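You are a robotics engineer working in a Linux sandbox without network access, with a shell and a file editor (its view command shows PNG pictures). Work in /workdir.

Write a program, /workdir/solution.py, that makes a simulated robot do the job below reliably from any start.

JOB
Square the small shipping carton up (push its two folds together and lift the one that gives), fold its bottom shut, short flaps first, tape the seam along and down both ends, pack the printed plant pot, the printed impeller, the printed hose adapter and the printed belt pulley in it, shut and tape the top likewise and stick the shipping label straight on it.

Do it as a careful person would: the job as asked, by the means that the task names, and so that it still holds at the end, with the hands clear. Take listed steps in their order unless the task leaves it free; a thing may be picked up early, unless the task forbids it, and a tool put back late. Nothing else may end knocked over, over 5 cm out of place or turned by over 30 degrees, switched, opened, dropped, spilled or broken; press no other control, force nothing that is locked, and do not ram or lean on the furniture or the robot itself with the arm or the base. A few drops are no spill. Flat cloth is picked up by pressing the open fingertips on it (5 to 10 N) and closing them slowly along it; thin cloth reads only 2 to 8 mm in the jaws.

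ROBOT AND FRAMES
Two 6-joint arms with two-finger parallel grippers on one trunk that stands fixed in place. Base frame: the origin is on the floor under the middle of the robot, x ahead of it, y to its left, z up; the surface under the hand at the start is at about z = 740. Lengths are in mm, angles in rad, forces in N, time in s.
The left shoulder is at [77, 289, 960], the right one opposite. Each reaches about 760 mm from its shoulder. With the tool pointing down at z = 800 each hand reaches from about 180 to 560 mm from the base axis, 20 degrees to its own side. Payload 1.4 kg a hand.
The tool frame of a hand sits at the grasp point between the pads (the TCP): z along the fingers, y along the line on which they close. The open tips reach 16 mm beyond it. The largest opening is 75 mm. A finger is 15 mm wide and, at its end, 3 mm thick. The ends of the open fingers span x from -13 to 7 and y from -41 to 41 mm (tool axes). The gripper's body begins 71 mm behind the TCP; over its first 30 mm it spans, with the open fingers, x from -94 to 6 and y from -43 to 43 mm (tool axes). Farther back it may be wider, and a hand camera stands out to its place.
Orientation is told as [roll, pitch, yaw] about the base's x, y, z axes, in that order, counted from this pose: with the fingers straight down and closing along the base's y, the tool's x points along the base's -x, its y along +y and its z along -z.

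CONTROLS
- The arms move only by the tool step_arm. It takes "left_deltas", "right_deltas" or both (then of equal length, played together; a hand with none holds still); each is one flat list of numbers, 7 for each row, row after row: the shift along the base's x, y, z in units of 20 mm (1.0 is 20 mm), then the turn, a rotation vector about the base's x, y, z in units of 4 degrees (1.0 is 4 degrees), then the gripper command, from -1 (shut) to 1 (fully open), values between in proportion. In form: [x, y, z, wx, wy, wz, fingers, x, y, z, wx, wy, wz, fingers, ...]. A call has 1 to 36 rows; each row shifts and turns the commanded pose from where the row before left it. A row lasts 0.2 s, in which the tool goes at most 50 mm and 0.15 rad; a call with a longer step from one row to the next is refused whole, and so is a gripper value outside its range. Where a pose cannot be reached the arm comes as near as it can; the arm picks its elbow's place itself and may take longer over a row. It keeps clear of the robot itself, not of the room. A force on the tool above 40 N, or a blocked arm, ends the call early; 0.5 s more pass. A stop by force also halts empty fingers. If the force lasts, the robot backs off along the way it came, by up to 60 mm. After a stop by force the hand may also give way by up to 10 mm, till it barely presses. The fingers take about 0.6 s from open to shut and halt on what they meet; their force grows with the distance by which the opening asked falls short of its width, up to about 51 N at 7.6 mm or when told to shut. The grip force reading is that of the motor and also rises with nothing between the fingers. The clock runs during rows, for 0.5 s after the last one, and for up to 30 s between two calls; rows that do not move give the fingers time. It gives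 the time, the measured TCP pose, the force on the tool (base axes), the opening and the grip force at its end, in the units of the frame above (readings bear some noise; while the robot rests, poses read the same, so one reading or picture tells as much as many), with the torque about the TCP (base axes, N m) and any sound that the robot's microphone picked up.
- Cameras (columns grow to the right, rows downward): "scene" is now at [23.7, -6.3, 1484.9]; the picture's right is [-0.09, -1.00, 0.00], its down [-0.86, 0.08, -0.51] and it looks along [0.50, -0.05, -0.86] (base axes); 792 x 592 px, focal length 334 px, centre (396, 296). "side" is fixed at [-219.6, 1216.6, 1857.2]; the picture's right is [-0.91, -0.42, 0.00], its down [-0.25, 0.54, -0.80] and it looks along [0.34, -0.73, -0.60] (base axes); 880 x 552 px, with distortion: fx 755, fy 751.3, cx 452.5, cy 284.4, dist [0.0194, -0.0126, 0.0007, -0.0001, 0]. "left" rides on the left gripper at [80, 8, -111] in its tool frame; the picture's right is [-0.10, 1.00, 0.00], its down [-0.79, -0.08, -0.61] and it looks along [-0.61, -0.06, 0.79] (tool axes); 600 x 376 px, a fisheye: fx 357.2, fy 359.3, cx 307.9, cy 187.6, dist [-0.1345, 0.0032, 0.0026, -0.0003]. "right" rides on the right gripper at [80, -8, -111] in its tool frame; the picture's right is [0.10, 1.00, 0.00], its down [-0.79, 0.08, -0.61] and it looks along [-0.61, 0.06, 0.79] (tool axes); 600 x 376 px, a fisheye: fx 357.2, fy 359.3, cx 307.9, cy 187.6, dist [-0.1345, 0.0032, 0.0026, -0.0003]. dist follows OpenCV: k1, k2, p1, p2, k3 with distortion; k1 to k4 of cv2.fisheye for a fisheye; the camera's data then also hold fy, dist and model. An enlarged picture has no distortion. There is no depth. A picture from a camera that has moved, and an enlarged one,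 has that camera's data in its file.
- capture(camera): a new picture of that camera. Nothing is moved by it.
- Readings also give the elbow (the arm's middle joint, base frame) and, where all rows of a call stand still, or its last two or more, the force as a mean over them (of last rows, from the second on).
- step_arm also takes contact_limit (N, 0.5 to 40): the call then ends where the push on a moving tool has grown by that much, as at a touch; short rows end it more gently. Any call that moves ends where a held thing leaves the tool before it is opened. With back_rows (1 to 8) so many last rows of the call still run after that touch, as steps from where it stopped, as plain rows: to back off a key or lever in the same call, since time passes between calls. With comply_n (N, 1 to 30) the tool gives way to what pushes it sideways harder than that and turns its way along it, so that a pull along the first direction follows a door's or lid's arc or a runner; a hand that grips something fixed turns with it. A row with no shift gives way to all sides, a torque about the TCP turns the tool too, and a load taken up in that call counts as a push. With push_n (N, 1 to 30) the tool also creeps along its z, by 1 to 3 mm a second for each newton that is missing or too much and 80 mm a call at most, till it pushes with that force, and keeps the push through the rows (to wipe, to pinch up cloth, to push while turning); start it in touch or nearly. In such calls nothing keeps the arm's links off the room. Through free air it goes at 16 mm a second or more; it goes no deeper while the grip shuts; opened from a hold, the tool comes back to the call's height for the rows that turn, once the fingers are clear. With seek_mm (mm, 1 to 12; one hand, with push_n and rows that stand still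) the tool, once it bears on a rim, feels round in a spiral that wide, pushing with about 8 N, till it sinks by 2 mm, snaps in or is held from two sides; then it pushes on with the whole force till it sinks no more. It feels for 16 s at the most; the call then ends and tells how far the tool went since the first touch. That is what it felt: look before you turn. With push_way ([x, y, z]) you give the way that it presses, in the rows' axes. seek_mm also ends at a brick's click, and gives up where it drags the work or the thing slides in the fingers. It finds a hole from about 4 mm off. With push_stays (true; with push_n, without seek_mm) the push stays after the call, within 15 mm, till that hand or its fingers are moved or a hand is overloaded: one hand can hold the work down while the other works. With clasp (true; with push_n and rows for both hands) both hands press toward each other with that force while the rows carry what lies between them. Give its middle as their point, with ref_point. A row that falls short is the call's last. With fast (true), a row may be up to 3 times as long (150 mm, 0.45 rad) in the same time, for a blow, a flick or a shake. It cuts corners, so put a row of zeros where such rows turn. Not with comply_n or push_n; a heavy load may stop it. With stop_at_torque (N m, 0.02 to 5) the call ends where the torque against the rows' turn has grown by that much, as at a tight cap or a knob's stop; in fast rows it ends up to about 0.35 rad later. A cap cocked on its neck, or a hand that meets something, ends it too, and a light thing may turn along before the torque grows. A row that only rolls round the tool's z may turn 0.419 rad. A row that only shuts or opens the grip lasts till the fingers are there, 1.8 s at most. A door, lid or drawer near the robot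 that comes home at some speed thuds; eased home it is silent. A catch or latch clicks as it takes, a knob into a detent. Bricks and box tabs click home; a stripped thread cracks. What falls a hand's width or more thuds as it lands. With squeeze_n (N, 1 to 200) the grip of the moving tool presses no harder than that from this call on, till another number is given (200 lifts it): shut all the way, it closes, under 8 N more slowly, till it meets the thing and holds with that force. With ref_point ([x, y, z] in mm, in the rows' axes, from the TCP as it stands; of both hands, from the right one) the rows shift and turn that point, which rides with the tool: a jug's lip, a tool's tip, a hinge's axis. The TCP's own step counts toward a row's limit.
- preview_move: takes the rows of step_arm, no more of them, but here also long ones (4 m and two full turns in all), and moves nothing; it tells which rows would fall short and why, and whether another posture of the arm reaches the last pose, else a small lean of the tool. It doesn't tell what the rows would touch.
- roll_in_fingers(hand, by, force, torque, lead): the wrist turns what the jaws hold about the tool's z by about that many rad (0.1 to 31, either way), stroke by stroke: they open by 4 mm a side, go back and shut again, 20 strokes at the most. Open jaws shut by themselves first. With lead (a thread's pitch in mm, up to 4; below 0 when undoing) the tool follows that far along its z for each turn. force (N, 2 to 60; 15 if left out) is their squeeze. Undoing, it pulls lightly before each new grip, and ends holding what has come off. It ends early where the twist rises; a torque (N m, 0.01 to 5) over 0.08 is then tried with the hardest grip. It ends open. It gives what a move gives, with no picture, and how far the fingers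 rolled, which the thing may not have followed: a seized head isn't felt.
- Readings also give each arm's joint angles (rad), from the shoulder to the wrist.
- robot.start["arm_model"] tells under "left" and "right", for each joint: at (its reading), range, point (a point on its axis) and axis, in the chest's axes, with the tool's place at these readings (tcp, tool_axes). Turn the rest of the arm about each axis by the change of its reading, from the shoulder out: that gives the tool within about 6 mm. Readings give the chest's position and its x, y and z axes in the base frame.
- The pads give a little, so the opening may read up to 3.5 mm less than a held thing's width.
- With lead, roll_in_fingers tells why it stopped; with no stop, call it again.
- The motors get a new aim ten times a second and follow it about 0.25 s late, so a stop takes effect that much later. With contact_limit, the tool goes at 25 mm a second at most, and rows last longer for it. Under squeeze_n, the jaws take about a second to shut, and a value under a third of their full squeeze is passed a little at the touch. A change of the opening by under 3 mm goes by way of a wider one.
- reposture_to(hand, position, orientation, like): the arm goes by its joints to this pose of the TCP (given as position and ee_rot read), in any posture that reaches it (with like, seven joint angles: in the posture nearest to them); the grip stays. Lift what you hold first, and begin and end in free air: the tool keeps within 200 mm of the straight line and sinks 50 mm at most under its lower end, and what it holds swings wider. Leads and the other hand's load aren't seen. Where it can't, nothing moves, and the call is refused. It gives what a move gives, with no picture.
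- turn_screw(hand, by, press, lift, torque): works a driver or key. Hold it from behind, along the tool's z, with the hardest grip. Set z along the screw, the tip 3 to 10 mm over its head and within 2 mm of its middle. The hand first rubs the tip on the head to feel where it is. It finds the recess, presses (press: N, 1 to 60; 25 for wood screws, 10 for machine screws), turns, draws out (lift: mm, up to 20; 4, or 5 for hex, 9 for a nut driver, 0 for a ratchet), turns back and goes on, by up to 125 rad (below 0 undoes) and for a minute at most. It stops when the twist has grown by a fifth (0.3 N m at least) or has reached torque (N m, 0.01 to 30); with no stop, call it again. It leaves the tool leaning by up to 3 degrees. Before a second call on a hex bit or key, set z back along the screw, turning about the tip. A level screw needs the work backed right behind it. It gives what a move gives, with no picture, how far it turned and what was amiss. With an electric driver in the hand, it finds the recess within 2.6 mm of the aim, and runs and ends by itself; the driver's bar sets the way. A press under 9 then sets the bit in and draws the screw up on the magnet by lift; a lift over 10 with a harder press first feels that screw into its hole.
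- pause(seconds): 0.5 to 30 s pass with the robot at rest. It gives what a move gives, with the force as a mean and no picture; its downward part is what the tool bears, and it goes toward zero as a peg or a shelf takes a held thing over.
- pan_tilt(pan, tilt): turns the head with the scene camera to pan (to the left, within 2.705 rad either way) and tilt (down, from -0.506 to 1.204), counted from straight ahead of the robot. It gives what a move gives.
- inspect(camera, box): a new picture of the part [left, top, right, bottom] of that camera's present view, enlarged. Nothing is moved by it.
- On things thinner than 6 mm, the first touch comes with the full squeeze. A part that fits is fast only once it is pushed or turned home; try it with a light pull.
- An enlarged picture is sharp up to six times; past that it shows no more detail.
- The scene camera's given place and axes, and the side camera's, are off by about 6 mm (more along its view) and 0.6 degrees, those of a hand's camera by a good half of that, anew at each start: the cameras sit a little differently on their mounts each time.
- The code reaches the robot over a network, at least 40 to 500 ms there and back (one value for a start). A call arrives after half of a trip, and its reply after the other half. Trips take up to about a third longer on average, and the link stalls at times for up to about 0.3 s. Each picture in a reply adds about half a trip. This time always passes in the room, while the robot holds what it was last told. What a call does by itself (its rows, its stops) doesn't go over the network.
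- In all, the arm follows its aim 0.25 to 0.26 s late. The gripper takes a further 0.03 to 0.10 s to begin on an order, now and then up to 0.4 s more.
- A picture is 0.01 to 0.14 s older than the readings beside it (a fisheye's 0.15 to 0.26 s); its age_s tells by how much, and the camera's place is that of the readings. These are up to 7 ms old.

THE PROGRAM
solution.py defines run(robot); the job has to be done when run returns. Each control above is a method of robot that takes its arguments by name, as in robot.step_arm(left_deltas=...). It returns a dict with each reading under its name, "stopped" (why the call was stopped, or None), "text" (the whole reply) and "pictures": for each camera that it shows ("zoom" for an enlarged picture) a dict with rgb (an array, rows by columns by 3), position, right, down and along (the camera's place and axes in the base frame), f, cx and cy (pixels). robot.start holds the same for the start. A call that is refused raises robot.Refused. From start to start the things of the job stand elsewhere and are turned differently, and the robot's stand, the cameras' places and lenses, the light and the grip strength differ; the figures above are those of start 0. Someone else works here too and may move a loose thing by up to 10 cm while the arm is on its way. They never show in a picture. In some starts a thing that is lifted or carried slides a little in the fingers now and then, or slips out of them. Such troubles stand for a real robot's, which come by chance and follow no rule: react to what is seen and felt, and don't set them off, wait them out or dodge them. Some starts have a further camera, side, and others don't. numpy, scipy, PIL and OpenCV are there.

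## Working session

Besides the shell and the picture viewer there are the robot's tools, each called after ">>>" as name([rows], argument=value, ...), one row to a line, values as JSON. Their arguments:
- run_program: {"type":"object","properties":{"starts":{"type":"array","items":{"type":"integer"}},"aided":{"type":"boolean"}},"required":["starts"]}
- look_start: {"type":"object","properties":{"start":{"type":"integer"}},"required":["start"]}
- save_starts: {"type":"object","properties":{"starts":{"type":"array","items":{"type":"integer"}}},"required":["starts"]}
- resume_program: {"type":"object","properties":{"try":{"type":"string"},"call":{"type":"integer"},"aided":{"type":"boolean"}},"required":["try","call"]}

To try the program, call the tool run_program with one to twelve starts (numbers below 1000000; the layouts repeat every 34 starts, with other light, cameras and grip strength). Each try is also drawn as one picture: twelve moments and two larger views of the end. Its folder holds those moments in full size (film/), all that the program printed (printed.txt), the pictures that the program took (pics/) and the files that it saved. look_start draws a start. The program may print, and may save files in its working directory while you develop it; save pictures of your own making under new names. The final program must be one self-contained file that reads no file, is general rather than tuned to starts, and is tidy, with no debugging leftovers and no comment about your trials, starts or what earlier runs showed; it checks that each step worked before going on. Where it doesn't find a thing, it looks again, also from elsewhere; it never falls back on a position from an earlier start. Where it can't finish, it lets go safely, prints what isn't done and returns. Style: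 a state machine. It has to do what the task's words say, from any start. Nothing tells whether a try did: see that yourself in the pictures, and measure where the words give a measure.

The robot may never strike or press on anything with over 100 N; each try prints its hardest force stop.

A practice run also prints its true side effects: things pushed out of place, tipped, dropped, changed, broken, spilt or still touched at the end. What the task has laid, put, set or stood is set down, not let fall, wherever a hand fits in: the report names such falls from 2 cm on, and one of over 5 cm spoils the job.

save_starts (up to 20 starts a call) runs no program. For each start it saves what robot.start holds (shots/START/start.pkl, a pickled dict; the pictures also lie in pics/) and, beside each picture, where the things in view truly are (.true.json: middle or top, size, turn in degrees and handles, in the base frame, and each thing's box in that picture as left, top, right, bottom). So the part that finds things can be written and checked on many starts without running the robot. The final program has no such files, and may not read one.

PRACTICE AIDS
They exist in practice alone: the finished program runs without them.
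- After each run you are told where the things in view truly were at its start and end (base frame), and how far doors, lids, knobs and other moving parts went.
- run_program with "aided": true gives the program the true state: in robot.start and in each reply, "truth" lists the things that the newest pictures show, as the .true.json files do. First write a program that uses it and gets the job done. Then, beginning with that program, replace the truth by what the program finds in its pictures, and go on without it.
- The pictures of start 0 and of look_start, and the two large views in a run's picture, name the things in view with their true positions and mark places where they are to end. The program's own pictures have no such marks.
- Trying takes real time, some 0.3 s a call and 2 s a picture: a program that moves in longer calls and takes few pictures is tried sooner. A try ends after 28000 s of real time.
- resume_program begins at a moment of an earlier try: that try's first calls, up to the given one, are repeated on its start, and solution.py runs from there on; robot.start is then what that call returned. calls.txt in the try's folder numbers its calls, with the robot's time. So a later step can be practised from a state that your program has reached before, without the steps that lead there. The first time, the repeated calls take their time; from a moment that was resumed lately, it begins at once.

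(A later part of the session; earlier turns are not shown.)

```bash
cd /workdir; cat src/60_job.py; cat dev/harness.py; cat mk lg
```

```text
# ---------------------------------------------------------------- the job

def together(aims_of, values):
    """Lists of aims for both hands, one for each value."""
    return {hand: [aims_of(hand, value) for value in values] for hand in HANDS}


class Job:
    """The state machine. A state does one step and returns the name of the next one."""

    def __init__(self, robot):
        self.arms = Arms(robot)
        self.eyes = Eyes(robot, self.arms)
        self.scene = Scene()
        self.plan = self.gun_home = None
        self.state, self.attempts = "survey", {}
        self.top = UPSIDE_DOWN          # the height of the face that is being shut
        self.grip = None                # how the right hand holds the gun

    def run(self):
        while self.state != "done":
            self.step()

    def step(self):
        self.state = getattr(self, self.state)()

    # ------------------------------------------------------------ moving and looking

    def travel(self, without=None, speed=36, **goals):
        table = [table_box(self.scene.bench)] if self.scene.bench else []
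        self.arms.travel(self.scene.boxes(without) + table, speed, **goals)

    def rest(self, *hands):
        self.travel(**{hand: rest_aim(hand) for hand in hands})

    def search(self, what, finder):
        """Looks for a thing from straight ahead and then with the head turned."""
        found = finder(self.eyes.overview())
        for pan in () if found else (-.45, .45, 0):
            view = self.eyes.view(self.eyes.picture(pan, 1.05))
            found = found or finder(view)
        if not found:
            raise Trouble(f"the {what} was not found")
        return found

    def look_for_gun(self):
        rough = self.search("tape gun", lambda view: find_gun(view, self.scene.bench))
        self.scene.gun = find_gun(self.eyes.close_up(rough.at(0, 0, 30), 260), self.scene.bench) or rough

    def look_for_part(self, part, view=None):
        def finder(view):
            view.hide([box.corners() for box in gun_boxes(self.scene.gun)] if self.scene.gun else [])
            return find_part(view, part, self.scene.bench)

        self.scene.parts[part] = view and finder(view) or self.search(part.name, finder)

    def look_for_label(self):
        bench = self.scene.bench
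        label = find_label(self.eyes.close_up(bench.at(270, 150, 60), 330), bench) or self.search("label", lambda view: find_label(view, bench))
        self.scene.feeder = Spot(*label.at(-LABEL_AHEAD)[:2], label.yaw)
        return label

    def carton_view(self, height=80):
        """A close-up of the carton, with other things of its colours struck out."""
        view = self.eyes.close_up(self.scene.carton.at(0, 0, height), 320)
        view.hide(board_pictures(self.scene.board, 16) if self.scene.board else [])
        view.hide([box.corners() for box in gun_boxes(self.scene.gun)] if self.scene.gun else [])
        return view

    def look_at_carton(self, shape, *extra):
        """Updates the carton's spot and gives the shape's extra values."""
        view = self.carton_view()
        spot, values, quality = fit_carton(view, self.scene.carton, shape, extra)
        if quality < .88 or spot.off(self.scene.carton)[0] > 20:
            spot, values, quality = max((spot, values, quality), fit_carton(view, self.scene.carton, shape, extra, 100), key=lambda fit: fit[2])
        if quality < .75:
            raise Trouble("the carton does not look as it should")
        self.scene.carton = spot
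        return values

    # ------------------------------------------------------------ getting ready

    def survey(self):
        scene = self.scene
        self.travel(**{hand: rest_aim(hand).opened(SHUT) for hand in HANDS})
        view = self.eyes.calibrate()
        scene.bench = find_bench(view) or self.search("table", find_bench)
        scene.carton = find_flat(view, scene.bench) or self.search("carton", lambda other: find_flat(other, scene.bench))
        self.look_for_gun()
        self.look_for_label()
        for part in PARTS:
            self.look_for_part(part, view)
        view.hide([scene.carton.put(corners(FLAT_LOW, FLAT_HIGH))])
        scene.board = find_board(view, scene.bench)
        self.gun_home = scene.gun
        self.plan = Plan(scene)
        return "make_room"

    def make_room(self):
        """Sets aside the parts that stand where the work is to be done."""
        for part in PARTS:
            hand, spot = self.plan.better_spot(part)
            if spot:
                tilt = self.pick(hand, part, TILTS)
                way, _, _ = best_grasp(hand, part, spot, (tilt,), self.scene.boxes())
                self.travel(**{hand: part_aim(part, spot, way, tilt, 60)})
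                self.set_down(hand, part_aim(part, spot, way, tilt, 10))
                self.scene.parts[part] = spot
                self.arms.move(**{hand: part_aim(part, spot, way, tilt, 75)})
                if hand != part.hand:
                    self.rest(hand)
        self.rest(*HANDS)
        return "align"

    def reach_round(self, hand, aim_of, spot, refine, thing):
        """Brings the open fingers round a thing, by the hand's camera and by the feel of the table.

        aim_of(spot) is the grip on it. Gives that grip as it turned out, or None where the thing is not at the spot.
        """
        arms = self.arms
        self.travel(**{hand: aim_of(spot).shifted(66 * Z)})
        seen = refine(self.eyes.from_hand(hand), spot, None)
        if seen and 15 < seen.off(spot)[0] < 45:
            spot = seen
            self.travel(thing, **{hand: aim_of(spot).shifted(66 * Z)})
            seen = refine(self.eyes.from_hand(hand), spot, None)
        if not seen or seen.off(spot)[0] > 15:
            return None
        spot = Spot(*(spot.origin + .6 * (seen.origin - spot.origin - arms.beyond(hand, arms.aim[hand])))[:2], spot.yaw)
        grip = aim_of(spot)
        low = grip.shifted((TABLE + 14 - grip.tip[2]) * Z)
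        arms.move(15, **{hand: [low.shifted(40 * Z), low.shifted(10 * Z)]})
        height = 14 - arms.touch(**{hand: (low, -Z)})[hand] - 7 * abs(grip.axes[2, 0])
        arms.move(**{hand: grip.shifted((height + 5) * Z)})
        seen = refine(self.eyes.from_hand(hand), spot, height)
        if not seen or seen.off(spot)[0] > 25:
            arms.move(15, **{hand: low.shifted(60 * Z)})
            return None
        grip = aim_of(seen).shifted((height + 3) * Z)
        arms.move(8, **{hand: grip})
        arms.settle(hand)
        return grip

    def pick(self, hand, part, tilts):
        """Picks a part up and gives the tool's tilt, at which it stays upright."""
        arms, scene = self.arms, self.scene
        for _ in range(3):
            way, tilt, _ = best_grasp(hand, part, scene.parts[part], tilts, scene.boxes(part))
            grip = self.reach_round(hand, lambda spot: part_aim(part, spot, way, tilt, opening=WIDE), scene.parts[part],
                                    lambda view, spot, height: refine_part(view, part, spot, height), part)
            if grip:
                break
            self.rest(hand)
            self.look_for_part(part)
        else:
            raise Trouble(f"the {part.name} was not under the hand")
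        width = arms.fingers(hand, SHUT, 22)
        arms.move(15, **{hand: grip.shifted(70 * Z).opened(SHUT)})
        if min(width, arms.width(hand)) < 1.1 * part_size(part)[0]:
            raise Trouble(f"the {part.name} was not gripped")
        arms.burden[hand] = part_burden(part, tilt)
        del scene.parts[part]
        return tilt

    def set_down(self, hand, aim):
        """Lowers a part from just above till it stands, and lets go."""
        arms = self.arms
        arms.move(12, **{hand: aim.shifted(8 * Z)})
        depth = arms.touch(**{hand: (aim, -Z)})[hand]
        arms.move(**{hand: aim.shifted((1 - depth) * Z)})
        arms.burden[hand] = None
        arms.fingers(hand, min(WIDE, arms.width(hand) + 16))

    def look_for_flat(self):
        self.scene.carton = self.search("flat carton", lambda view: find_flat(view, self.scene.bench))
        self.scene.carton_size = (FLAT_LOW, FLAT_HIGH)
        return self.scene.carton

    def align(self):
        """Slides the flat carton to where it can be squared, under a fingertip of each hand."""
        arms, goal = self.arms, self.plan.squaring
        for _ in range(4):
            flat = self.look_for_flat()
            if self.plan.squaring_cost(flat) < self.plan.squaring_cost(goal) + 100 or flat.off(goal)[0] < 8 and flat.off(goal)[1] < 3:
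                break
            self.travel(**{hand: drag_aim(hand, flat, 45) for hand in HANDS})
            if self.carton_has_moved(lambda: [corners(FLAT_LOW, FLAT_HIGH)]):
                self.rest(*HANDS)
                continue
            depths = arms.touch(**{hand: (drag_aim(hand, flat, 12), -Z) for hand in HANDS})

            def dragging(hand, share):
                aim, ahead = (drag_aim(hand, flat.towards(goal, s), 12 - depths[hand]) for s in (share, share + .01))
                return aim.pushing(-5 * Z + (2.2 * unit(ahead.tip - aim.tip) if share else 0))

            arms.move(8, **together(dragging, np.linspace(0, 1, 2 + int(flat.off(goal)[1] / 8))))
            arms.move(12, **together(lambda hand, height: drag_aim(hand, goal, height), (14, 50)))
            self.rest(*HANDS)
        return "square"

    def carton_has_moved(self, shape):
        """With the hands already near: whether the carton is no longer where it was seen."""
        spot, _, quality = fit_carton(self.carton_view(40), self.scene.carton, shape)
        distance, angle = spot.off(self.scene.carton)
        return quality < .75 or distance > 14 or angle > 6

    # ------------------------------------------------------------ squaring and turning the carton

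    def pin(self, flat):
        """Wedges the left fingertips in between the near flaps, while the right ones keep the carton from sliding."""
        arms = self.arms
        depths = arms.touch(left=(pin_aim(flat, -108, 18), -Z), right=(hold_aim(flat, 18), -Z))
        upper, hold = 18 - depths["left"], hold_aim(flat, 18 - depths["right"]).pushing(-15 * Z)
        for below in (6, 8, 4.5, 9):
            arms.move(10, left=[pin_aim(flat, -112, upper + 14), pin_aim(flat, -148, upper + 10), pin_aim(flat, -148, upper - below + 1)], right=[hold] * 3)
            error = arms.beyond("left", pin_aim(flat, -148, upper - below))[2]
            arms.move(4, left=pin_aim(flat, -117, upper - below - .5 * error))
            across = (arms.pose("left").tip - flat.origin) @ flat.across
            arms.move(4, left=pin_aim(flat, across, upper - 8).pushing(3 * flat.across - 10 * Z))
            if 6.5 < TABLE + upper - arms.pose("left").tip[2] < 13:
                return pin_aim(flat, across, upper - 8)
            arms.move(10, left=pin_aim(flat, -148, upper + 10))
        raise Trouble("the fingertips did not get in between the flaps")

    def square(self):
        """Pins the lower wall by its flap, raises the fold that gives and pushes it on past square, so that it stays."""
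        arms, flat = self.arms, self.scene.carton
        self.travel(left=pin_aim(flat, -108, 45), right=hold_aim(flat, 45))
        if self.carton_has_moved(lambda: [corners(FLAT_LOW, FLAT_HIGH)]):
            self.rest(*HANDS)
            return "align"
        pin = self.pin(flat)
        arms.move(left=[pin.pushing(3 * flat.across - 12 * Z)] * 2, right=[hold_aim(flat, 45), fold_aim(flat, 0, 170, 40)])
        table = 6 - arms.touch(right=(fold_aim(flat, 0, 167, 6), -Z))["right"]
        arms.move(8, right=fold_aim(flat, 0, 165, table + 3))

        def raising(hand, angle):
            push = np.interp(angle, (10, 50, 120, 135), (7, 2, 2, 3.5)) * (flat.along - .2 * flat.across - max(0, -cos(angle)) * Z)
            return pin.pushing(3 * flat.across - 12 * Z - .5 * level(push)) if hand == "left" else fold_aim(flat, angle, height=table + 3).pushing(push)

        arms.move(6, **together(raising, (0, 0, 5, 10, 20, 35, 50, 70)))
        self.scene.carton_size = (vec(-END, -TUBE, 0), vec(END, TUBE, 2 * FLANK))
        skew = 60
        for _ in range(4):
            arms.move(10, **together(raising, (70, 90, 105, 120, 135, 137)))
            self.carton_view()
            arms.pause(min(8, 90 - skew))
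            arms.move(15, right=[fold_aim(flat, angle) for angle in (120, 105, 90, 75, 55)])
            skew, = self.look_at_carton(lambda angle: [lying_shape(angle)], 80)
            if not 35 < skew < 87:
                break
        arms.move(15, left=[pin.shifted(10 * Z), pin.shifted(35 * Z - 30 * flat.across)], right=[fold_aim(flat, 50, 150), fold_aim(flat, 50, 190)])
        self.rest(*HANDS)
        skew, = self.look_at_carton(lambda angle: [lying_shape(angle)], skew)
        if abs(skew - 90) > 10:
            raise Trouble("the carton did not stay square")
        return "stand_up"

    def quarter_turn(self, quarter, goal, size):
        """Takes the carton between both hands, turns its near side up and sets it down at a spot."""
        arms, start = self.arms, self.scene.carton
        self.travel(**{hand: clasp_aim(hand, start, quarter, 0, 0, 26) for hand in HANDS})
        depths = arms.touch(**{hand: (clasp_aim(hand, start, quarter, 0, 0, 2), -SIDE[hand] * start.along) for hand in HANDS})
        gap = 2 - sum(depths.values()) / 2

        def turning(hand, stage):
            return clasp_aim(hand, start.towards(goal, min(1, 1.6 * stage[0])), quarter, *stage, gap, 5.5)

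        arms.move(12, 5, **together(turning, [(0, 0), (0, 18)] + [(share, 18) for share in steps(0, 1, .17)]))
        arms.move(5, **together(turning, [(1, -3)]))
        self.scene.carton, self.scene.carton_size = goal, size
        arms.move(10, **together(lambda hand, away: clasp_aim(hand, goal, quarter, 1, 0, away), (gap, 28)))
        self.rest(*HANDS)

    def stand_up(self):
        self.quarter_turn(STAND_UP, self.plan.square_on, self.open_size())
        return "fold_short_flaps"

    def open_size(self):
        return vec(-END, -FLANK, 0), vec(END, FLANK, self.top + FLAP)

    def look_at_open_carton(self, short):
        return self.look_at_carton(lambda near, far: standing_shape(self.top, (short, short, near, far)), 0, 0)

    # ------------------------------------------------------------ shutting a face

    def fold_short_flaps(self):
        """Folds both short flaps in, well past level, since they spring back."""
        arms, top = self.arms, self.top
        self.look_at_open_carton(0)
        carton = self.scene.carton
        first, last = (0, 165) if top == UPSIDE_DOWN else (-30, 150)
        self.travel(**{hand: short_flap_aim(hand, carton, top, first, 35) for hand in HANDS})
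        arms.move(10, **together(lambda hand, angle: short_flap_aim(hand, carton, top, angle, 0, 1.5 + angle / 66), range(first, last + 1, 15)))
        arms.pause(3 if top == UPSIDE_DOWN else 15)
        arms.move(15, **together(lambda hand, angle: short_flap_aim(hand, carton, top, angle), range(last - 15, 59, -15)))
        arms.move(**{hand: short_flap_aim(hand, carton, top, 45, 50) for hand in HANDS})
        self.rest(*HANDS)
        return "fetch_gun" if top == UPSIDE_DOWN else "fold_long_flaps"

    def fetch_gun(self):
        """Lays the gun down near by, turned so that it can be taken up the way in which it works."""
        self.take_gun(PLAIN_GRIP)
        self.lay_gun(self.plan.parking)
        self.rest("right")
        return "fold_long_flaps"

    def take_gun(self, grip):
        arms, scene = self.arms, self.scene
        for _ in range(3):
            self.look_for_gun()
            aim = self.reach_round("right", lambda spot: gun_grip_aim(spot, grip, 0, 60), scene.gun, refine_gun, "gun")
            if aim:
                break
            self.rest("right")
        else:
            raise Trouble("the tape gun was not under the hand")
        if not 17 < arms.fingers("right", SHUT) < 27:
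            raise Trouble("the tape gun was not gripped")
        self.grip, arms.burden["right"], scene.gun = grip, gun_burden(grip), None
        arms.move(10, right=aim.shifted(75 * Z).opened(SHUT))

    def lay_gun(self, spot):
        arms = self.arms
        self.travel(speed=26, right=gun_grip_aim(spot, self.grip, 70))
        arms.move(12, right=gun_grip_aim(spot, self.grip, 15))
        arms.move(5, right=gun_grip_aim(spot, self.grip, 0))
        arms.burden["right"] = None
        arms.move(5, right=gun_grip_aim(spot, self.grip, -1))
        arms.fingers("right", 56)
        arms.move(18, right=gun_grip_aim(spot, self.grip, 80))
        self.grip, self.scene.gun = None, spot

    def fold_long_flaps(self):
        """Draws the carton round by its far flap, folds both long flaps and leaves the left hand holding them down."""
        arms, top, goal = self.arms, self.top, self.plan.taping
        _, far = self.look_at_open_carton(90)
        start = self.scene.carton
        self.travel(left=pinch_aim(start, top, far, opening=50).back(75))
        arms.move(15, left=pinch_aim(start, top, far))
        if not 1.2 < arms.fingers("left", SHUT) < 6:
            raise Trouble("the far flap was not gripped")
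        arms.move(10, 3, left=[pinch_aim(start.towards(goal, share), top, far, 4, -1) for share in np.linspace(0, 1, 6)] + [pinch_aim(goal, top, far)])
        self.scene.carton = goal
        self.look_at_open_carton(90)
        carton = self.scene.carton
        pinch = pinch_aim(goal, top, far)

        def folding(hand, stage):
            push = near_flap_aim(carton, top, stage[0], 0, stage[1])
            force, at = push.loads[0]
            return push if hand == "right" else pinch.pushing(-(force @ carton.across) * carton.across, at).pushing(-5 * Z, carton.at(30))

        self.travel(right=near_flap_aim(carton, top, 0, 40))
        arms.move(8, 4, **together(folding, [(0, 0)] + [(angle, 7) for angle in range(0, 81, 10)] + [(90, 11)]))
        most = next((angle for angle in (76, 70, 64) if Sweep([("left", pinch_aim(carton, top, angle))]).cost([]) < 150), 58)
        arms.move(8, 4, left=[pinch_aim(carton, top, angle, 0, 5) for angle in steps(0, most, 13)])
        arms.pause(4)
        free = most - 31
        arms.move(8, 4, left=[pinch_aim(carton, top, most - 16, 0, 3), pinch_aim(carton, top, free)])
        arms.fingers("left", 22)
        arms.move(15, left=pinch_aim(carton, top, free).back(75))
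        self.scene.carton_size = (vec(-END, -FLANK, 0), vec(END, FLANK, top + 60))
        self.travel(left=straddle_aim(carton, top + 76, 0, 60, across=12))
        arms.move(left=straddle_aim(carton, top + 46, across=12))
        arms.move(6, left=[straddle_aim(carton, top + up, force, opening, across=across)
                           for up, force, opening, across in ((34, 5, 60, 8), (24, 7, 60, 3), (14, 8, 52, 0), (2, 11, 43, 0))])
        off = near_flap_aim(carton, top, 90)
        arms.move(8, left=straddle_aim(carton, top + 2, 20), right=off.shifted(4 * Z))
        arms.move(right=off.shifted(60 * Z - 40 * carton.across))
        self.scene.carton_size = (vec(-END, -FLANK, 0), vec(END, FLANK, top))
        self.rest("right")
        return "tape"

    def look_at_shut_carton(self):
        self.look_at_carton(lambda: standing_shape(self.top))
        return self.scene.carton

    def tape(self):
        """Rolls the tape up the right end, along the seam and down the left end, and cuts it."""
        arms, top = self.arms, self.top
        carton = self.look_at_shut_carton()
        t, hold = carton.along, arms.aim["left"]
        self.take_gun(REVERSED_GRIP)

        def roller(along, up, pitch, force=0 * Z):
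            return roller_aim(carton, self.grip, along, top + up, pitch, force)

        def feel(aim, way):
            return arms.touch(right=(aim, way, aim.loads[0][1]))["right"]

        self.travel(speed=26, right=roller(-150, -50, -15))
        self.eyes.close_up(carton.at(-170, 0, top), 200)
        wall = -127 + feel(roller(-127, -50, -15), t)
        arms.move(5, right=roller(wall, -50, -15, 6.5 * t), left=hold.pushing(-4 * t))
        arms.move(5, right=roller(wall, -14, -15, 6.5 * t))
        arms.move(6, right=roller(wall - 10, -14, -15), left=hold)
        arms.move(8, right=[roller(wall - 10, 22, -15), roller(wall + 21, 22, -15)])
        up = 13 - feel(roller(wall + 21, 13, -15), -Z)
        arms.move(6, right=[roller(wall + 21, up, -15, -7 * Z), roller(wall + 84, up, -15, -7 * Z)])
        arms.move(10, left=[hold.free(), hold.free().shifted(68 * Z + 40 * t)])
        self.rest("left")
        arms.move(6, right=[roller(30, up, 0, -7 * Z), roller(98, up, 15, -7 * Z)])
        self.carton_view(top)
        arms.move(8, right=[roller(98, up, 15), roller(100, up + 18, 15), roller(137, 20, 50), roller(140, -14, 58)])
        self.travel(left=steady_aim(carton, top + 12).back(30))
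        depth = arms.touch(left=(steady_aim(carton, top + 3), -Z))["left"]
        steady = steady_aim(carton, top + 3 - depth, 11)
        arms.move(8, left=steady)
        wall = 128 - feel(roller(128, -14, 58), -t)
        arms.move(5, right=roller(wall, -14, 58, -6.5 * t), left=steady.pushing(3 * t))
        arms.move(5, right=roller(wall, -52, 52, -6.5 * t))
        arms.move(6, right=roller(wall + 16, -48, 52), left=steady)
        arms.move(15, left=[steady.free(), steady.shifted(12 * Z).back(40)])
        self.rest("left")
        arms.move(10, right=[roller(150, -20, 50), roller(160, 60, 35)])
        self.lay_gun(self.plan.parking)
        self.rest("right")
        return "turn_back" if top == UPSIDE_DOWN else "return_gun"

    def turn_back(self):
        """Brings the carton round again to where both hands can turn it over."""
        arms, start, goal = self.arms, self.look_at_shut_carton(), self.plan.square_on
        self.travel(**{hand: carry_aim(hand, start, 0, 22) for hand in HANDS})
        depths = arms.touch(**{hand: (carry_aim(hand, start, 0, 2), -SIDE[hand] * start.along) for hand in HANDS})
        gap = 2 - sum(depths.values()) / 2
        stages = [(0, 0)] + [(share, 14) for share in np.linspace(0, 1, 6)] + [(1, -3)]
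        arms.move(10, 4, **together(lambda hand, stage: carry_aim(hand, start.towards(goal, stage[0]), stage[1], gap, 4.5), stages))
        self.scene.carton = goal
        arms.move(10, **together(lambda hand, away: carry_aim(hand, goal, 0, away), (gap, 26)))
        self.rest(*HANDS)
        return "lay_down"

    def lay_down(self):
        self.look_at_shut_carton()
        self.quarter_turn(LAY_DOWN, self.plan.square_on, (vec(-END, -WALL / 2 - 4, 0), vec(END, TUBE, 2 * FLANK)))
        return "set_upright"

    def set_upright(self):
        self.look_at_carton(lambda: [corners(*self.scene.carton_size)])
        self.top = UPRIGHT
        self.quarter_turn(SET_UPRIGHT, self.plan.square_on, self.open_size())
        return "done"


def run(robot):
    Job(robot).run()


# ---- development harness
import pickle as _pk, sys as _sys, glob as _glob, traceback as _tb, os as _os, json as _json
np.set_printoptions(precision=1,suppress=True,linewidth=170)
def _log(*a):
    with open('log.txt','a') as f: print(*a,file=f)
_I=lambda v:','.join('%d'%round(float(x)) for x in v)
class _Rec:
    def __init__(s,robot): s._r=robot; s.Refused=robot.Refused; s.start=robot.start; s.n=0; s.truth={}; s.fresh={}
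    def __getattr__(s,name):
        def f(**kw):
            s.n+=1; rep=getattr(s._r,name)(**kw)
            if rep.get('pictures'): s.fresh={t['name']:t for t in rep.get('truth',[])}; s.truth.update(s.fresh)
            for l in rep['text'].split('\n'):
                if l.startswith('heard'): _log('      ',l[:100])
            return rep
        return f
def _caller():
    f=_sys._getframe(2)
    while f and not isinstance(f.f_locals.get('self'),Job) or f.f_code.co_name in ('travel','rest','feel'): f=f.f_back
    return '%s:%d'%(f.f_code.co_name[:10],f.f_lineno-_L0)
_L0=Job.run.__code__.co_firstlineno-int(_JOBLINE)
_move=Arms.move
def _lmove(s,*a,**k):
    try: _move(s,*a,**k)
    finally:
        o='#%d %ds %s %s'%(s.robot.n,s.reading['time_s'],_caller(),_sys._getframe(1).f_code.co_name[:3])
        for h in HANDS:
            if h in k: o+=' |%s %s e%s F%s w%.1f'%(h[0],_I(s.pose(h).tip),_I(s.beyond(h,s.aim[h])),_I(s.reading[h+'_wrist_force']),s.width(h))
        _log(o)
Arms.move=_lmove
def _tc(R):
    T=R.fresh; N='small shipping carton'; o=''
    if N in T: o='C %s y%s t%s '%(_I(T[N]['centre']),T[N].get('yaw'),T[N].get('tilt'))
    if N+' inside' in T: o+='in %s '%_I(T[N+' inside']['top'])
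    return o+' '.join('%s=%d'%(''.join(w[0] for w in n[22:].replace(' flap','').split()),t['now']) for n,t in sorted(T.items()) if n.startswith(N) and 'now' in t)
def _wrap(name,show):
    g=globals()[name]
    def f(*a,**k):
        r=g(*a,**k); _log('   >',name,'#%d'%_R.n,show(r,a)); return r
    globals()[name]=f
_T=lambda n:(lambda t:t and _I(t['centre'])+' y%s t%s'%(t.get('yaw'),t.get('tilt')))(_R.fresh.get(n))
_wrap('fit_carton',lambda r,a:'%s %s q%.2f | %s'%(_I(r[0]),r[1],r[2],_tc(_R)))
_wrap('find_flat',lambda r,a:'%s | %s'%(r and _I(r),_T('small shipping carton')))
_wrap('find_gun',lambda r,a:'%s | %s'%(r and _I(r),_T(next((k for k in _R.fresh if 'gun' in k),''))))
_wrap('find_label',lambda r,a:'%s | %s'%(r and _I(r),_T('shipping label')))
_wrap('refine_gun',lambda r,a:'%s from %s | %s'%(r and _I(r),_I(a[1]),_T(next((k for k in _R.fresh if 'gun' in k),''))))
_wrap('refine_part',lambda r,a:'%s %s from %s | %s'%(a[1].name,r and _I(r),_I(a[2]),_T('printed '+a[1].name)))
_cv=Job.carton_view
def _lcv(s,*a):
    v=_cv(s,*a)
    if _sys._getframe(1).f_code.co_name not in ('look_at_carton','carton_has_moved'): _log('   > view #%d'%_R.n,_tc(_R))
    return v
Job.carton_view=_lcv
class _Pk(_pk.Pickler):
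    def persistent_id(s,o):
        if o is _R: return 'robot'
        if isinstance(o,Part): return 'part:'+o.name
        if isinstance(o,type) and globals().get(o.__name__) is o and o is not Rotation: return 'class:'+o.__name__
class _Un(_pk.Unpickler):
    def persistent_load(s,k): return _R if k=='robot' else globals()[k[6:]] if k[0]=='c' else next(p for p in PARTS if p.name==k[5:])
def _key(r): return [round(float(x),1) for x in [r['time_s'],*r['left_position'],*r['right_position']]]
def run(robot):
    global _R
    _R=_Rec(robot); job=None
    try:
        if robot.start['time_s']>1:
            best=min(((abs(vec(_json.load(open(f)))-_key(robot.start))@vec(.2,1,1,1,1,1,1),-_os.path.getmtime(f),f) for f in _glob.glob('/workdir/runs/*/snap_*.json')))
            f=best[2][:-4]+'pkl'; job,_R.n=_Un(open(f,'rb')).load(); _log('resumed',f,round(best[0],1),job.state); job.arms.reading=robot.start
            globals()["job"]=job; exec(_PATCH,globals())
        else: job=Job(_R)
        step=Job.step
        def lstep(s):
            _log('== %s call %d'%(s.state,_R.n)); name='snap_%03d_%s'%(_R.n,s.state)
            s.arms.reading={k:v for k,v in s.arms.reading.items() if k!='pictures'}
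            if s.eyes.camera: s.eyes.camera.rgb=None
            _Pk(open(name+'.pkl','wb')).dump((s,_R.n)); _json.dump(_key(s.arms.reading),open(name+'.json','w'))
            if s.state==_STOP: raise SystemExit
            step(s)
            if s.state=='make_room' and name.endswith('survey'):
                p,sc=s.plan,s.scene; _log('plan',*map(_I,(p.squaring,p.square_on,p.taping,p.parking)),'bench',_I(sc.bench),'board',sc.board and _I(sc.board),'mount',s.eyes.mount)
                _pk.dump({**{k:getattr(sc,k) and tuple(getattr(sc,k)) for k in ('bench','board','feeder','gun','carton')},'parts':{p.name:tuple(v) for p,v in sc.parts.items()}},open('scene.pkl','wb'))
        Job.step=lstep; job.run(); _log('== end',job.state)
    except SystemExit: _log('== stopped')
    except Exception: _log('== EXC',_tb.format_exc()[-700:])
#!/bin/bash
# mk [stop_state] [patch code]   dev build;   mk final   plain build
cd /workdir
if [ "$1" = final ]; then cat src/*.py > solution.py; else
(cat src/*.py; echo; echo "_STOP='$1'"; echo "_PATCH='''$2'''"; echo "_JOBLINE=$(grep -n '    def run(self)' src/60_job.py | cut -d: -f1)"; cat dev/harness.py) > solution.py; fi
python3 -m py_compile solution.py && python3 -m pyflakes solution.py 2>/dev/null | grep -v '_R\b' | head; date +%T
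#!/bin/bash
# lg run_number [start] [from pattern]
for d in /workdir/runs/$1_*${2}; do echo "=== $d"; grep -v '^  File\|^    \s*[~^a-zJ]' $d/log.txt | sed -n "/${3:-.}/,\$p" | cut -c1-190; done
```

```bash
cd /workdir; cat src/20_vision.py
```

```text
# ---------------------------------------------------------------- pictures

# Colours after white balance: hue from, hue to, saturation from, to, brightness from, to (the table's is 1).
COLOURS = {"purple": (245, 295, .3, 1, .08, 2), "red": (345, 12, .42, 1, .12, 2), "green": (95, 160, .3, 1, .08, 2),
           "yellow": (38, 58, .5, 1, .2, 2), "orange": (18, 37, .56, 1, .15, 2), "brown": (18, 44, .2, .56, .12, 1.6),
           "card": (18, 44, .2, 1, .1, 1.8), "black": (0, 360, 0, 1, 0, .22),
           "grey": (0, 360, 0, .14, .42, 2), "tan": (18, 52, .1, 1, .1, 1.8), "navy": (195, 255, .1, .55, .08, .8)}


class View:
    """A picture with its camera; mount is the camera's small error in place (mm) and turn (degrees), in its own axes."""

    def __init__(self, picture, mount=np.zeros(6), white=None):
        given = np.column_stack([picture[k] for k in ("right", "down", "along")])
        self.position = vec(picture["position"]) + given @ mount[:3]
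        self.axes = given @ Rotation.from_rotvec(np.radians(mount[3:])).as_matrix()
        self.focal = vec(picture["f"], picture.get("fy", picture["f"]))
        self.centre = vec(picture["cx"], picture["cy"]) - .5
        self.rgb = np.asarray(picture["rgb"], np.float32)
        self.size = self.rgb.shape[:2]
        self.white = white
        self.seen = np.ones(self.size, np.uint8)
        self.hsv = None

    def pixels(self, points):
        local = (points - self.position) @ self.axes
        return self.centre + self.focal * local[..., :2] / np.maximum(local[..., 2:], 1)

    def on_level(self, pixels, z):
        slopes = (np.asarray(pixels, float) - self.centre) / self.focal
        rays = slopes @ self.axes[:, :2].T + self.axes[:, 2]
        return self.position + rays * (z - self.position[2]) / rays[..., 2:]

    def sample(self, image, points):
        """The image's values where the points (rows by columns by 3) show; NaN outside of it."""
        at = self.pixels(points).astype(np.float32)
        return cv2.remap(np.asarray(image, np.float32), at[..., 0], at[..., 1], cv2.INTER_LINEAR, borderValue=(np.nan,) * 3)

    def find_white(self):
        """The table's colour: the middle one of the bright, colourless pixels that show the table's level."""
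        grid = np.stack(np.meshgrid(np.arange(200., 750, 8), np.arange(-450., 450, 8), [TABLE]), -1)[:, :, 0]
        colours = self.sample(self.rgb, grid).reshape(-1, 3)
        colours = colours[np.isfinite(colours).all(1)]
        plain = colours[colours.min(1) > .72 * colours.max(1)]
        if len(plain) < 20:
            return np.full(3, 140, np.float32)
        return np.median(plain[plain.sum(1) > .6 * np.percentile(plain.sum(1), 85)], 0)

    def colour(self, *names):
        if self.hsv is None:
            white = self.find_white() if self.white is None else self.white
            self.hsv = cv2.split(cv2.cvtColor(cv2.GaussianBlur(self.rgb, (0, 0), .7) / white, cv2.COLOR_RGB2HSV))
        hue, saturation, value = self.hsv
        mask = np.zeros(self.size, bool)
        for h0, h1, s0, s1, v0, v1 in (COLOURS[name] for name in names):
            mask |= ((hue - h0) % 360 <= (h1 - h0 if h1 > h0 else h1 + 360 - h0)) & (saturation >= s0) & (saturation <= s1) \
                & (value >= v0) & (value <= v1)
        return mask

    def silhouette(self, bodies):
        """The mask of some convex bodies, each given by its points."""
        mask = np.zeros(self.size, np.uint8)
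        for body in bodies:
            hull = cv2.convexHull(np.clip(self.pixels(body) * 16, -1e6, 1e6).astype(np.int32))
            cv2.fillConvexPoly(mask, hull, 1, cv2.LINE_8, 4)
        return mask

    def hide(self, bodies):
        self.seen[self.silhouette(bodies) > 0] = 0

    def hide_spheres(self, spheres, grown=10):
        depths = (spheres[:, :3] - self.position) @ self.axes[:, 2]
        for (u, v), depth, radius in zip(self.pixels(spheres[:, :3]), depths, spheres[:, 3]):
            if depth > 60 and abs(u) + abs(v) < 1e4:
                stretch = math.hypot(1, norm((vec(u, v) - self.centre) / self.focal))
                cv2.circle(self.seen, (int(u), int(v)), int((radius + grown) * stretch * self.focal[0] / depth), 0, -1)

    def evidence(self, mask, neutral=None):
        """+1 where the mask is set, -1 where it is not, and 0 where nothing can be told."""
        votes = np.where(mask, 1, -1).astype(np.float32) * self.seen
        return votes if neutral is None else votes * (mask | ~neutral)

    def blobs(self, mask, z, least_area):
        """The middles of the mask's patches on a level, largest first."""
        _, _, stats, middles = cv2.connectedComponentsWithStats((mask & (self.seen > 0)).astype(np.uint8))
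        found = []
        for area, middle in sorted(zip(stats[1:, 4], map(tuple, middles[1:])), reverse=True)[:30]:
            point = self.on_level(middle, z)
            if area * (norm(point - self.position) / self.focal[0]) ** 2 > least_area:
                found.append(point)
        return found


class Match:
    """Fits a model to a picture. The model gives, for its parameters, a list of convex bodies for each evidence."""

    def __init__(self, view, model, *evidences):
        self.view, self.model, self.evidences = view, model, evidences

    def score(self, values):
        return sum(cv2.mean(evidence, mask)[0] * cv2.countNonZero(mask)
                   for evidence, mask in zip(self.evidences, map(self.view.silhouette, self.model(values))))

    def best(self, guesses, step):
        values = vec(max(guesses, key=self.score))
        for scale in (1, .3):
            simplex = np.vstack([values, values + np.diag(vec(step) * scale)])
            values = minimize(lambda v: -self.score(v), values, method="Nelder-Mead",
                              options=dict(initial_simplex=simplex, xatol=.2, fatol=2, maxfev=70 * len(values))).x
        return values

    def quality(self, values):
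        """The share of the model's visible silhouette that has the right colour; 0 where little of it shows."""
        masks = [self.view.silhouette(bodies) > 0 for bodies in self.model(values)]
        votes = np.concatenate([evidence[mask] for evidence, mask in zip(self.evidences, masks)])
        return float((votes > 0).sum() / max(np.count_nonzero(votes), .35 * len(votes), 1))

    def spill(self, values):
        """The share of a rim round the silhouette that has the model's colour too."""
        mask = self.view.silhouette(self.model(values)[0])
        width = max(3, int(.2 * math.sqrt(mask.sum())))
        rim = cv2.dilate(mask, np.ones((2 * width + 1,) * 2, np.uint8)) > cv2.dilate(mask, np.ones((3, 3), np.uint8))
        return float((self.evidences[0][rim] > 0).mean()) if rim.any() else 1.0


def find_mount(pictures):
    """The head camera's error, from where the edges of the robot's own dark plate show."""
    rim = [(PLATE_FRONT, PLATE_SIDE, PLATE_TOP), (PLATE_FRONT, -PLATE_SIDE, PLATE_TOP),
           (PLATE_BACK, -PLATE_SIDE, PLATE_TOP), (PLATE_BACK, PLATE_SIDE, PLATE_TOP)]
    points = np.vstack([np.linspace(a, b, 34)[1:-1] for a, b in zip(rim, rim[1:] + rim[:1])])
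    outward = np.repeat([X, -Y, -X, Y], 32, 0)
    cameras = [{**picture, "rgb": np.zeros((1, 1, 3))} for picture in pictures]
    mount = np.zeros(6)
    for reach, noise in ((28, 4), (10, 1.5), (5, .8)):
        edges = []
        for picture in pictures:
            view = View(picture, mount)
            lines = points[:, None] + np.arange(-reach - 4, reach + 4.1, .5)[:, None] * outward[:, None]
            red = cv2.GaussianBlur(view.sample(view.rgb[..., 0], lines), (9, 1), 1.5)
            brighter = np.nan_to_num((red[:, 8:] - red[:, :-8]) / (red[:, :-8] + 25)) > .3
            good = np.isfinite(red).all(1) & brighter.any(1)
            at = np.nan_to_num((red[:, 5:-3] - red[:, 3:-5]) * brighter).argmax(1) + 4
            edges.append((good, view.pixels(lines[np.arange(len(at)), at])[good]))

        def misfit(trial):
            gaps = [((View(camera, trial).on_level(pixels, PLATE_TOP) - points[good]) * outward[good]).sum(1)
                    for camera, (good, pixels) in zip(cameras, edges)]
            return np.concatenate(gaps + [trial / vec(4, 4, 8, .4, .4, .4)])

        mount = least_squares(misfit, mount, loss="cauchy", f_scale=noise).x
    return mount


def find_bench(view):
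    """The spot where the yellow line meets the table's front edge, with x along the line."""
    grid = np.stack(np.meshgrid(np.arange(150., 1150, 2), np.arange(-700., 900, 2), [TABLE]), -1)[:, :, 0]
    yellow = (np.nan_to_num(view.sample(view.colour("yellow"), grid)) > .4).astype(np.uint8)
    lines = cv2.HoughLines(yellow, 1, math.pi / 360, 90)
    if lines is None:
        return None
    offset, angle = lines[0, 0]
    rows, columns = np.nonzero(yellow)
    on_line = np.abs(columns * math.cos(angle) + rows * math.sin(angle) - offset) < 7
    dx, dy, x, y = cv2.fitLine(grid[rows[on_line], columns[on_line], :2].astype(np.float32), cv2.DIST_HUBER, 0, .01, .01)[:, 0]
    line = Spot(float(x), float(y), wrap(azimuth((dx, dy)), 180))
    ahead = np.arange(-700., 0, 1)
    strip = line.put(np.stack(np.meshgrid(ahead, np.arange(-750., 0, 10), [0.]), -1)[:, :, 0])
    grey = np.nan_to_num(view.sample(view.colour("grey"), strip)) > .5
    grey &= strip[..., 0] > view.on_level(view.pixels(vec(PLATE_FRONT, 0, PLATE_TOP)), TABLE)[0]
    first = [ahead[row.argmax()] for row in cv2.erode(grey.astype(np.uint8), np.ones((1, 7), np.uint8)) if row.any()]
    if len(first) < 10:
        return None
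    return Spot(*line.at(np.percentile(first, 30) - 6)[:2], line.yaw)


def work_top(bench, height=0):
    """The part of the table on which the job's things stand."""
    return bench.put(corners((3, -1010, 0), (620, 75, height)))


def find_gun(view, bench):
    inside = view.silhouette([work_top(bench)]) > 0
    roll = view.evidence(view.colour("orange", "red") & inside, view.colour("black"))
    handle, roller = view.evidence(view.colour("red") & inside), view.evidence(view.colour("black", "tan"))

    def model(v):
        return [[Spot(*v).put(body + GUN_HALF * Z)] for body in (GUN_ROLL, GUN_HANDLE, GUN_ROLLER)]

    match = Match(view, model, roll, handle, roller)
    for middle in view.blobs(view.colour("orange") & inside, TABLE + 35, 3000)[:3]:
        guesses = [(*(middle + shift * X - rot(Z, yaw) @ vec(33, 11, 0))[:2], yaw) for yaw in range(-180, 180, 8) for shift in (0, 20)]
        values = match.best(guesses, (8, 8, 4))
        if match.quality(values) > .75:
            return Spot(*values)
    return None


def refine_gun(view, gun, height=None):
    """The gun's spot as a hand's camera sees it, on a table of that height, or None where it is not about there."""
    def model(v):
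        return [[Spot(*v).put(body + (GUN_HALF + (height or 0)) * Z)] for body in (GUN_ROLL, GUN_HANDLE)]

    match = Match(view, model, view.evidence(view.colour("orange", "red")), view.evidence(view.colour("red")))
    values = match.best([(gun.x + x, gun.y + y, gun.yaw) for x in (-12, 0, 12) for y in (-12, 0, 12)], (6, 6, 3))
    return Spot(*values) if match.quality(values) > .6 else None


def part_match(view, part, mask):
    """A part's model: its place, and optionally how high it seems to stand."""
    drums = [drum(0, 0, *d) for d in part.drums]
    return Match(view, lambda v: [[body + (v[0], v[1], TABLE + sum(v[2:])) for body in drums]], view.evidence(mask, view.colour("black")))


def find_part(view, part, bench):
    mask = view.colour(part.colour) & (view.silhouette([work_top(bench)]) > 0)
    match = part_match(view, part, mask)
    width = int(28 * view.focal[0] / (view.position[2] - TABLE)) | 1
    found = []
    for middle in view.blobs(cv2.blur(mask.astype(np.float32), (width, width)) > .6, TABLE + part_size(part)[1] / 2, 20)[:6]:
        values = match.best([middle[:2]], (6, 6))
        found.append((match.quality(values) - match.spill(values), *values))
    return Spot(*max(found)[1:], 0) if found and max(found)[0] > .6 else None


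def refine_part(view, part, spot, height=None):
    """A part's spot as a hand's camera sees it, or None where it is not about there.

    How far off it is follows from its size and from the table's height, which may have been felt.
    """
    match = part_match(view, part, view.colour(part.colour))
    values = match.best([(spot.x + x, spot.y + y, z) for x in range(-30, 31, 15) for y in range(-30, 31, 15) for z in (-8, 8, 24)], (6, 6, 6))
    if match.quality(values) < .85 or match.spill(values) > .15:
        return None
    ray = values + (TABLE + part_size(part)[1] / 2) * Z - view.position
    height, doubt = (0, 9) if height is None else (height, 4)
    stretch = ray[2] * (height - values[2]) / (ray[2] ** 2 + (doubt / .035) ** 2)
    return Spot(*(values + stretch * ray)[:2], 0)


def find_board(view, bench):
    match = Match(view, lambda v: [board_pictures(Spot(*v))], view.evidence(view.colour("tan")))
    guesses = [(*bench.at(ahead, right)[:2], bench.yaw) for ahead in range(240, 540, 25) for right in range(250, 700, 25)]
    values = match.best(guesses, (15, 15, 5))
    return Spot(*values) if match.quality(values) > .6 else None


def find_flat(view, bench):
    """The flat carton; the slots between the flaps of its upper layer tell which way round it lies."""
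    brown = view.colour("brown")
    match = Match(view, lambda v: [[Spot(*v).put(corners(FLAT_LOW, FLAT_HIGH))]], view.evidence(brown, view.colour("black")))
    middle_offset = (FLAT_LOW[0] + FLAT_HIGH[0]) / 2
    solid = cv2.morphologyEx(brown.astype(np.uint8), cv2.MORPH_CLOSE, np.ones((7, 7), np.uint8))
    solid = cv2.morphologyEx(solid, cv2.MORPH_OPEN, np.ones((9, 9), np.uint8)) > 0
    for middle in view.blobs(solid & (view.silhouette([work_top(bench)]) > 0), TABLE + 10, 15000)[:2]:
        guesses = [(*(middle + shift * X - middle_offset * heading(yaw))[:2], yaw) for yaw in range(0, 180, 6) for shift in (-15, 10)]
        values = match.best(guesses, (10, 10, 4))
        if match.quality(values) > .93 and match.spill(values) < .2:
            one = Spot(*values)
            other = Spot(*one.at(2 * middle_offset)[:2], wrap(one.yaw + 180))
            slots = vec([[(FLAT_SLOT + dx, side * y, 10) for dx in range(-8, 9)] for y in range(62, 118, 5) for side in (1, -1)])
            return min(one, other, key=lambda spot: np.nanmean(view.sample(view.hsv[2], spot.put(slots)).min(1)))
    return None


def find_label(view, bench):
    """The label on its dark feeder: its middle, with x towards its free end."""
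    dark = view.colour("navy", "black") & (view.silhouette([work_top(bench, 80)]) > 0) & (view.seen > 0)
    speck = np.ones((int(view.focal[0] / 220) | 1,) * 2, np.uint8)
    dark = cv2.morphologyEx(dark.astype(np.uint8), cv2.MORPH_OPEN, speck)
    patches = cv2.findContours(cv2.morphologyEx(dark, cv2.MORPH_CLOSE, speck, iterations=3), cv2.RETR_EXTERNAL, cv2.CHAIN_APPROX_SIMPLE)[0]
    paper = cv2.morphologyEx((view.hsv[2] > .8).astype(np.uint8), cv2.MORPH_CLOSE, speck, iterations=3) > 0
    label = LABEL + vec(LABEL_AHEAD, 0, LABEL_HEIGHT)
    for hull in sorted(map(cv2.convexHull, patches), key=cv2.contourArea, reverse=True)[:4]:
        feeder = cv2.fillConvexPoly(np.zeros(view.size, np.uint8), hull, 1) > 0
        match = Match(view, lambda v: [[Spot(*v).put(FEEDER)], [Spot(*v).put(label)]], view.evidence(feeder), view.evidence(paper))
        for middle in view.blobs(feeder, TABLE + 40, 12000):
            values = match.best([(*middle[:2], yaw) for yaw in range(-180, 180, 8)], (8, 8, 5))
            if match.quality(values) > .85 and match.spill(values) < .1:
                return Spot(*Spot(*values).at(LABEL_AHEAD)[:2], wrap(values[2]))
    return None


def fit_carton(view, guess, shape, extra=(), reach=0):
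    """Fits shape(*extra) to the picture near a guess; gives its spot, the extra values and the fit's quality."""
    match = Match(view, lambda v: [[Spot(*v[:3]).put(body) for body in shape(*v[3:])]], view.evidence(view.colour("card"), view.colour("black")))
    shifts = np.arange(-reach, reach + 1, 25)
    guesses = [(guess.x + x, guess.y + y, guess.yaw + yaw, *extra) for x in shifts for y in shifts for yaw in ((-20, 0, 20) if reach else (0,))]
    values = match.best(guesses, (8, 8, 4) + (8,) * len(extra))
    return Spot(*values[:3]), values[3:], match.quality(values) - match.spill(values)


class Eyes:
    """The head's camera, corrected by its mount's error, and the hands' cameras."""

    def __init__(self, robot, arms):
        self.robot, self.arms = robot, arms
        self.mount, self.white, self.camera = np.zeros(6), None, None

    def picture(self, pan, tilt):
        self.arms.note(self.robot.pan_tilt(pan=pan, tilt=tilt))
        picture = self.robot.capture(camera="scene")["pictures"]["scene"]
        self.camera = View(picture)
        return picture

    def calibrate(self):
        pictures = [self.picture(0, tilt) for tilt in (1.2, 1.05)]
        self.mount = find_mount(pictures)
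        self.white = View(pictures[-1], self.mount).find_white()
        return self.view(pictures[-1])

    def view(self, picture):
        view = View(picture, self.mount, self.white)
        for hand in HANDS:
            view.hide_spheres(self.arms.spheres(hand))
        return view

    def overview(self):
        return self.view(self.robot.capture(camera="scene")["pictures"]["scene"])

    def close_up(self, point, half):
        """An enlarged picture that reaches so many mm to either side of a point."""
        rows, columns = self.camera.size
        wide = min(half * self.camera.focal[0] / ((point - self.camera.position) @ self.camera.axes[:, 2]), columns / 2)
        reach = vec(wide, wide * rows / columns)
        middle = np.clip(self.camera.pixels(point), reach, vec(columns, rows) - reach)
        box = [int(v) for v in (*(middle - reach), *(middle + reach))]
        return self.view(self.robot.inspect(camera="scene", box=box)["pictures"]["zoom"])

    def from_hand(self, hand):
        view = View(self.robot.inspect(camera=hand, box=[60, 38, 540, 338])["pictures"]["zoom"])
        colours = view.rgb[::4, ::4].reshape(-1, 3)
        plain = colours[(colours.min(1) > .72 * colours.max(1)) & (colours.max(1) > 70)]
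        view.white = np.median(plain, 0) if len(plain) > 200 else self.white
        return view
```

```bash
cd /workdir; ./lg 047 "" "== square" | head -90; ls runs | tail -15; nproc
```

```text
=== /workdir/runs/047_start0
== square call 52
#53 79s square:228 tra |l 330,-25,787 e0,-1,2 F1,0,1 w0.0 |r 529,-13,789 e0,-3,4 F-2,-2,1 w0.0
   > fit_carton #54 430,1,93 [] q0.97 | C 435,-1,742 y-89.0 t0 in 390,-1,818 bb=0 bt=0 bw=178 fb=0 ft=0 lb=0 lt=0 lw=2
#55 81s pin:212 tou |l 331,-26,756 e1,-2,8 F-1,4,4 w0.0 |r 531,-9,751 e2,1,3 F1,0,2 w0.0
#56 82s pin:212 tou |l 332,-27,755 e3,-3,10 F-3,7,7 w0.0 |r 532,-9,747 e3,1,6 F0,1,2 w0.0
#57 83s pin:212 tou |l 332,-27,755 e3,-3,10 F-1,2,6 w0.0 |r 532,-9,747 e3,1,10 F-2,-2,3 w0.0
#58 87s pin:215 pin |l 289,-26,753 e0,-1,2 F1,-1,2 w0.0 |r 529,-12,744 e0,-2,-3 F2,2,13 w0.0
#59 89s pin:217 pin |l 308,-24,747 e-13,1,0 F-7,3,5 w0.0
#60 92s pin:219 pin |l 305,-24,745 e-3,1,-2 F-3,-2,9 w0.0
#61 96s square:233 squ |l 304,-25,745 e-4,1,-3 F-3,1,12 w0.0 |r 414,-287,779 e1,-2,-1 F-1,1,1 w0.0
#62 98s square:234 tou |r 413,-284,739 e0,-2,3 F-6,-1,3 w0.0
#63 99s square:234 tou |r 414,-284,739 e1,-2,10 F-4,0,6 w0.0
#64 100s square:235 squ |r 411,-282,740 e-2,-2,-2 F0,0,-1 w0.0
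#66 109s square:241 squ |l 309,-13,744 e1,12,-3 F-2,2,10 w0.0 |r 423,-176,864 e13,-20,9 F0,-8,6 w0.0
#67 113s square:245 squ |l 309,-12,745 e1,13,-3 F-2,3,10 w0.0 |r 410,2,852 e2,29,28 F-3,2,6 w0.0
   > view #68 C 440,26,742 y-83.0 t0 in 396,21,818 bb=0 bt=0 bw=49 fb=0 ft=0 lb=0 rb=0 rt=0 rw=130
#70 126s square:248 squ |r 427,-187,854 e16,-2,11 F2,-2,4 w0.0
   > fit_carton #71 442,27,96 [51.6] q0.99 | C 441,26,743 y-83.0 t1 in 395,20,819 bb=0 bt=0 bw=129 fb=1 lb=0 lw=50 rb=0 rt=0 rw=50
   > fit_carton #71 445,28,96 [50.4] q0.99 | C 441,26,743 y-83.0 t1 in 395,20,819 bb=0 bt=0 bw=129 fb=1 lb=0 lw=50 rb=0 rt=0 rw=50
#72 131s square:245 squ |l 309,-13,744 e1,12,-3 F-2,3,11 w0.0 |r 407,3,851 e0,30,27 F-1,1,6 w0.0
   > view #73 C 441,26,742 y-83.0 t0 in 396,20,818 bb=0 bt=0 bw=48 fb=0 ft=0 lb=0 rb=0 rt=0 rw=131
#75 144s square:248 squ |r 421,-188,853 e10,-3,10 F0,-1,4 w0.0
   > fit_carton #76 444,26,96 [51.9] q0.98 | C 441,25,742 y-83.0 t0 in 396,20,818 bb=0 bt=0 bw=129 fb=0 lb=0 lw=50 rb=0 rt=0 rw=50
#77 149s square:245 squ |l 309,-13,745 e2,12,-3 F-4,3,12 w0.0 |r 401,-19,827 e-6,8,4 F0,-3,5 w0.0
   > view #78 C 441,26,742 y-83.0 t0 in 397,20,818 bb=0 bt=0 bw=48 fb=0 ft=0 lb=0 rb=0 rt=0 rw=131
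#80 161s square:248 squ |r 414,-181,847 e3,4,4 F-3,0,0 w0.0
   > fit_carton #81 442,28,97 [86.6] q0.98 | C 441,26,742 y-83.0 t0 in 397,20,819 bb=0 bw=92 fb=0 ft=0 lb=0 lw=87 rb=0 rt=0 rw=87
#82 166s square:245 squ |l 309,-13,745 e2,12,-3 F-2,4,9 w0.0 |r 402,-18,827 e-6,9,3 F-2,-2,2 w0.0
   > view #83 C 441,25,742 y-83.0 t0 in 397,20,818 bb=0 bt=0 bw=47 fb=0 ft=0 lb=0 rb=0 rt=0 rw=132
#85 174s square:248 squ |r 413,-181,844 e2,4,1 F-3,1,0 w0.0
   > fit_carton #86 443,29,97 [86.8] q0.98 | C 441,25,742 y-83.0 t0 in 397,20,818 bb=0 bw=91 fb=0 ft=0 lb=0 lw=88 rb=0 rt=0 rw=88
#87 176s square:252 squ |l 279,-25,782 e2,1,-1 F2,-1,-2 w0.0 |r 412,-235,884 e0,2,-4 F0,1,-2 w0.0
#88 182s square:253 tra |l 396,300,1221 e3,0,1 F-2,2,-6 w0.0 |r 395,-297,1219 e1,3,-1 F0,0,-1 w0.0
   > fit_carton #89 441,29,97 [87.] q0.98 | C 441,25,742 y-83.0 t0 in 397,20,819 bb=0 bt=0 bw=91 lb=0 lt=1 lw=88
== stand_up call 89
#90 187s quarter_tu:262 tra |l 435,172,879 e22,6,26 F1,2,9 w59.5 |r 453,-109,854 e4,1,1 F1,0,1 w59.8
#91 189s quarter_tu:263 tou |l 432,145,868 e13,13,15 F-2,8,-1 w60.0 |r 451,-87,854 e7,-10,1 F0,-7,1 w59.8
#92 195s quarter_tu:269 qua |l 436,118,893 e0,2,-2 F-3,5,0 w60.2 |r 435,-115,896 e-1,2,1 F-10,-3,1 w59.8
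#93 197s quarter_tu:270 qua |l 437,118,876 e1,2,2 F-1,8,1 w60.2 |r 438,-113,886 e2,3,12 F-2,-8,5 w59.8
#94 199s quarter_tu:272 qua |l 437,140,878 e1,-1,1 F-4,-2,0 w60.2 |r 438,-138,879 e2,3,2 F5,0,-1 w59.8
#95 205s quarter_tu:273 tra |l 394,301,1220 e0,1,0 F2,0,1 w60.2 |r 395,-300,1219 e1,0,-1 F2,1,4 w59.8
== fold_short_flaps call 95
   > fit_carton #96 388,2,88 [12.9 -0.2] q0.98 | C 312,6,866 y-92.0 t90 in 388,3,911 bb=0 fb=0 lb=0 lw=89 rb=0 rw=89
#97 209s fold_short:293 tra |l 397,152,963 e2,0,0 F1,-1,1 w0.0 |r 384,-147,964 e2,0,1 F0,0,1 w0.0
#98 216s fold_short:294 fol |l 390,97,867 e-2,5,0 F-5,0,0 w0.0 |r 386,-92,868 e1,-5,2 F0,2,1 w0.0
#100 222s fold_short:296 fol |l 391,69,942 e0,-1,-1 F5,-3,1 w0.0 |r 387,-64,945 e2,2,1 F4,1,2 w0.0
#101 223s fold_short:297 fol |l 393,115,983 e0,1,-5 F-5,0,-4 w0.0 |r 386,-108,987 e2,3,-1 F4,3,2 w0.0
#102 227s fold_short:298 tra |l 395,296,1219 e1,-4,-1 F1,-2,-1 w0.0 |r 394,-297,1219 e0,3,-1 F0,-1,0 w0.0
== fetch_gun call 102
== stopped
040_start12
041_start0
041_start13
041_start22
042_start0
042_start13
042_start22
043_start0
043_start13
043_start22
044_start0
045_start0
046_start0
047_start0
048_start0
2
```

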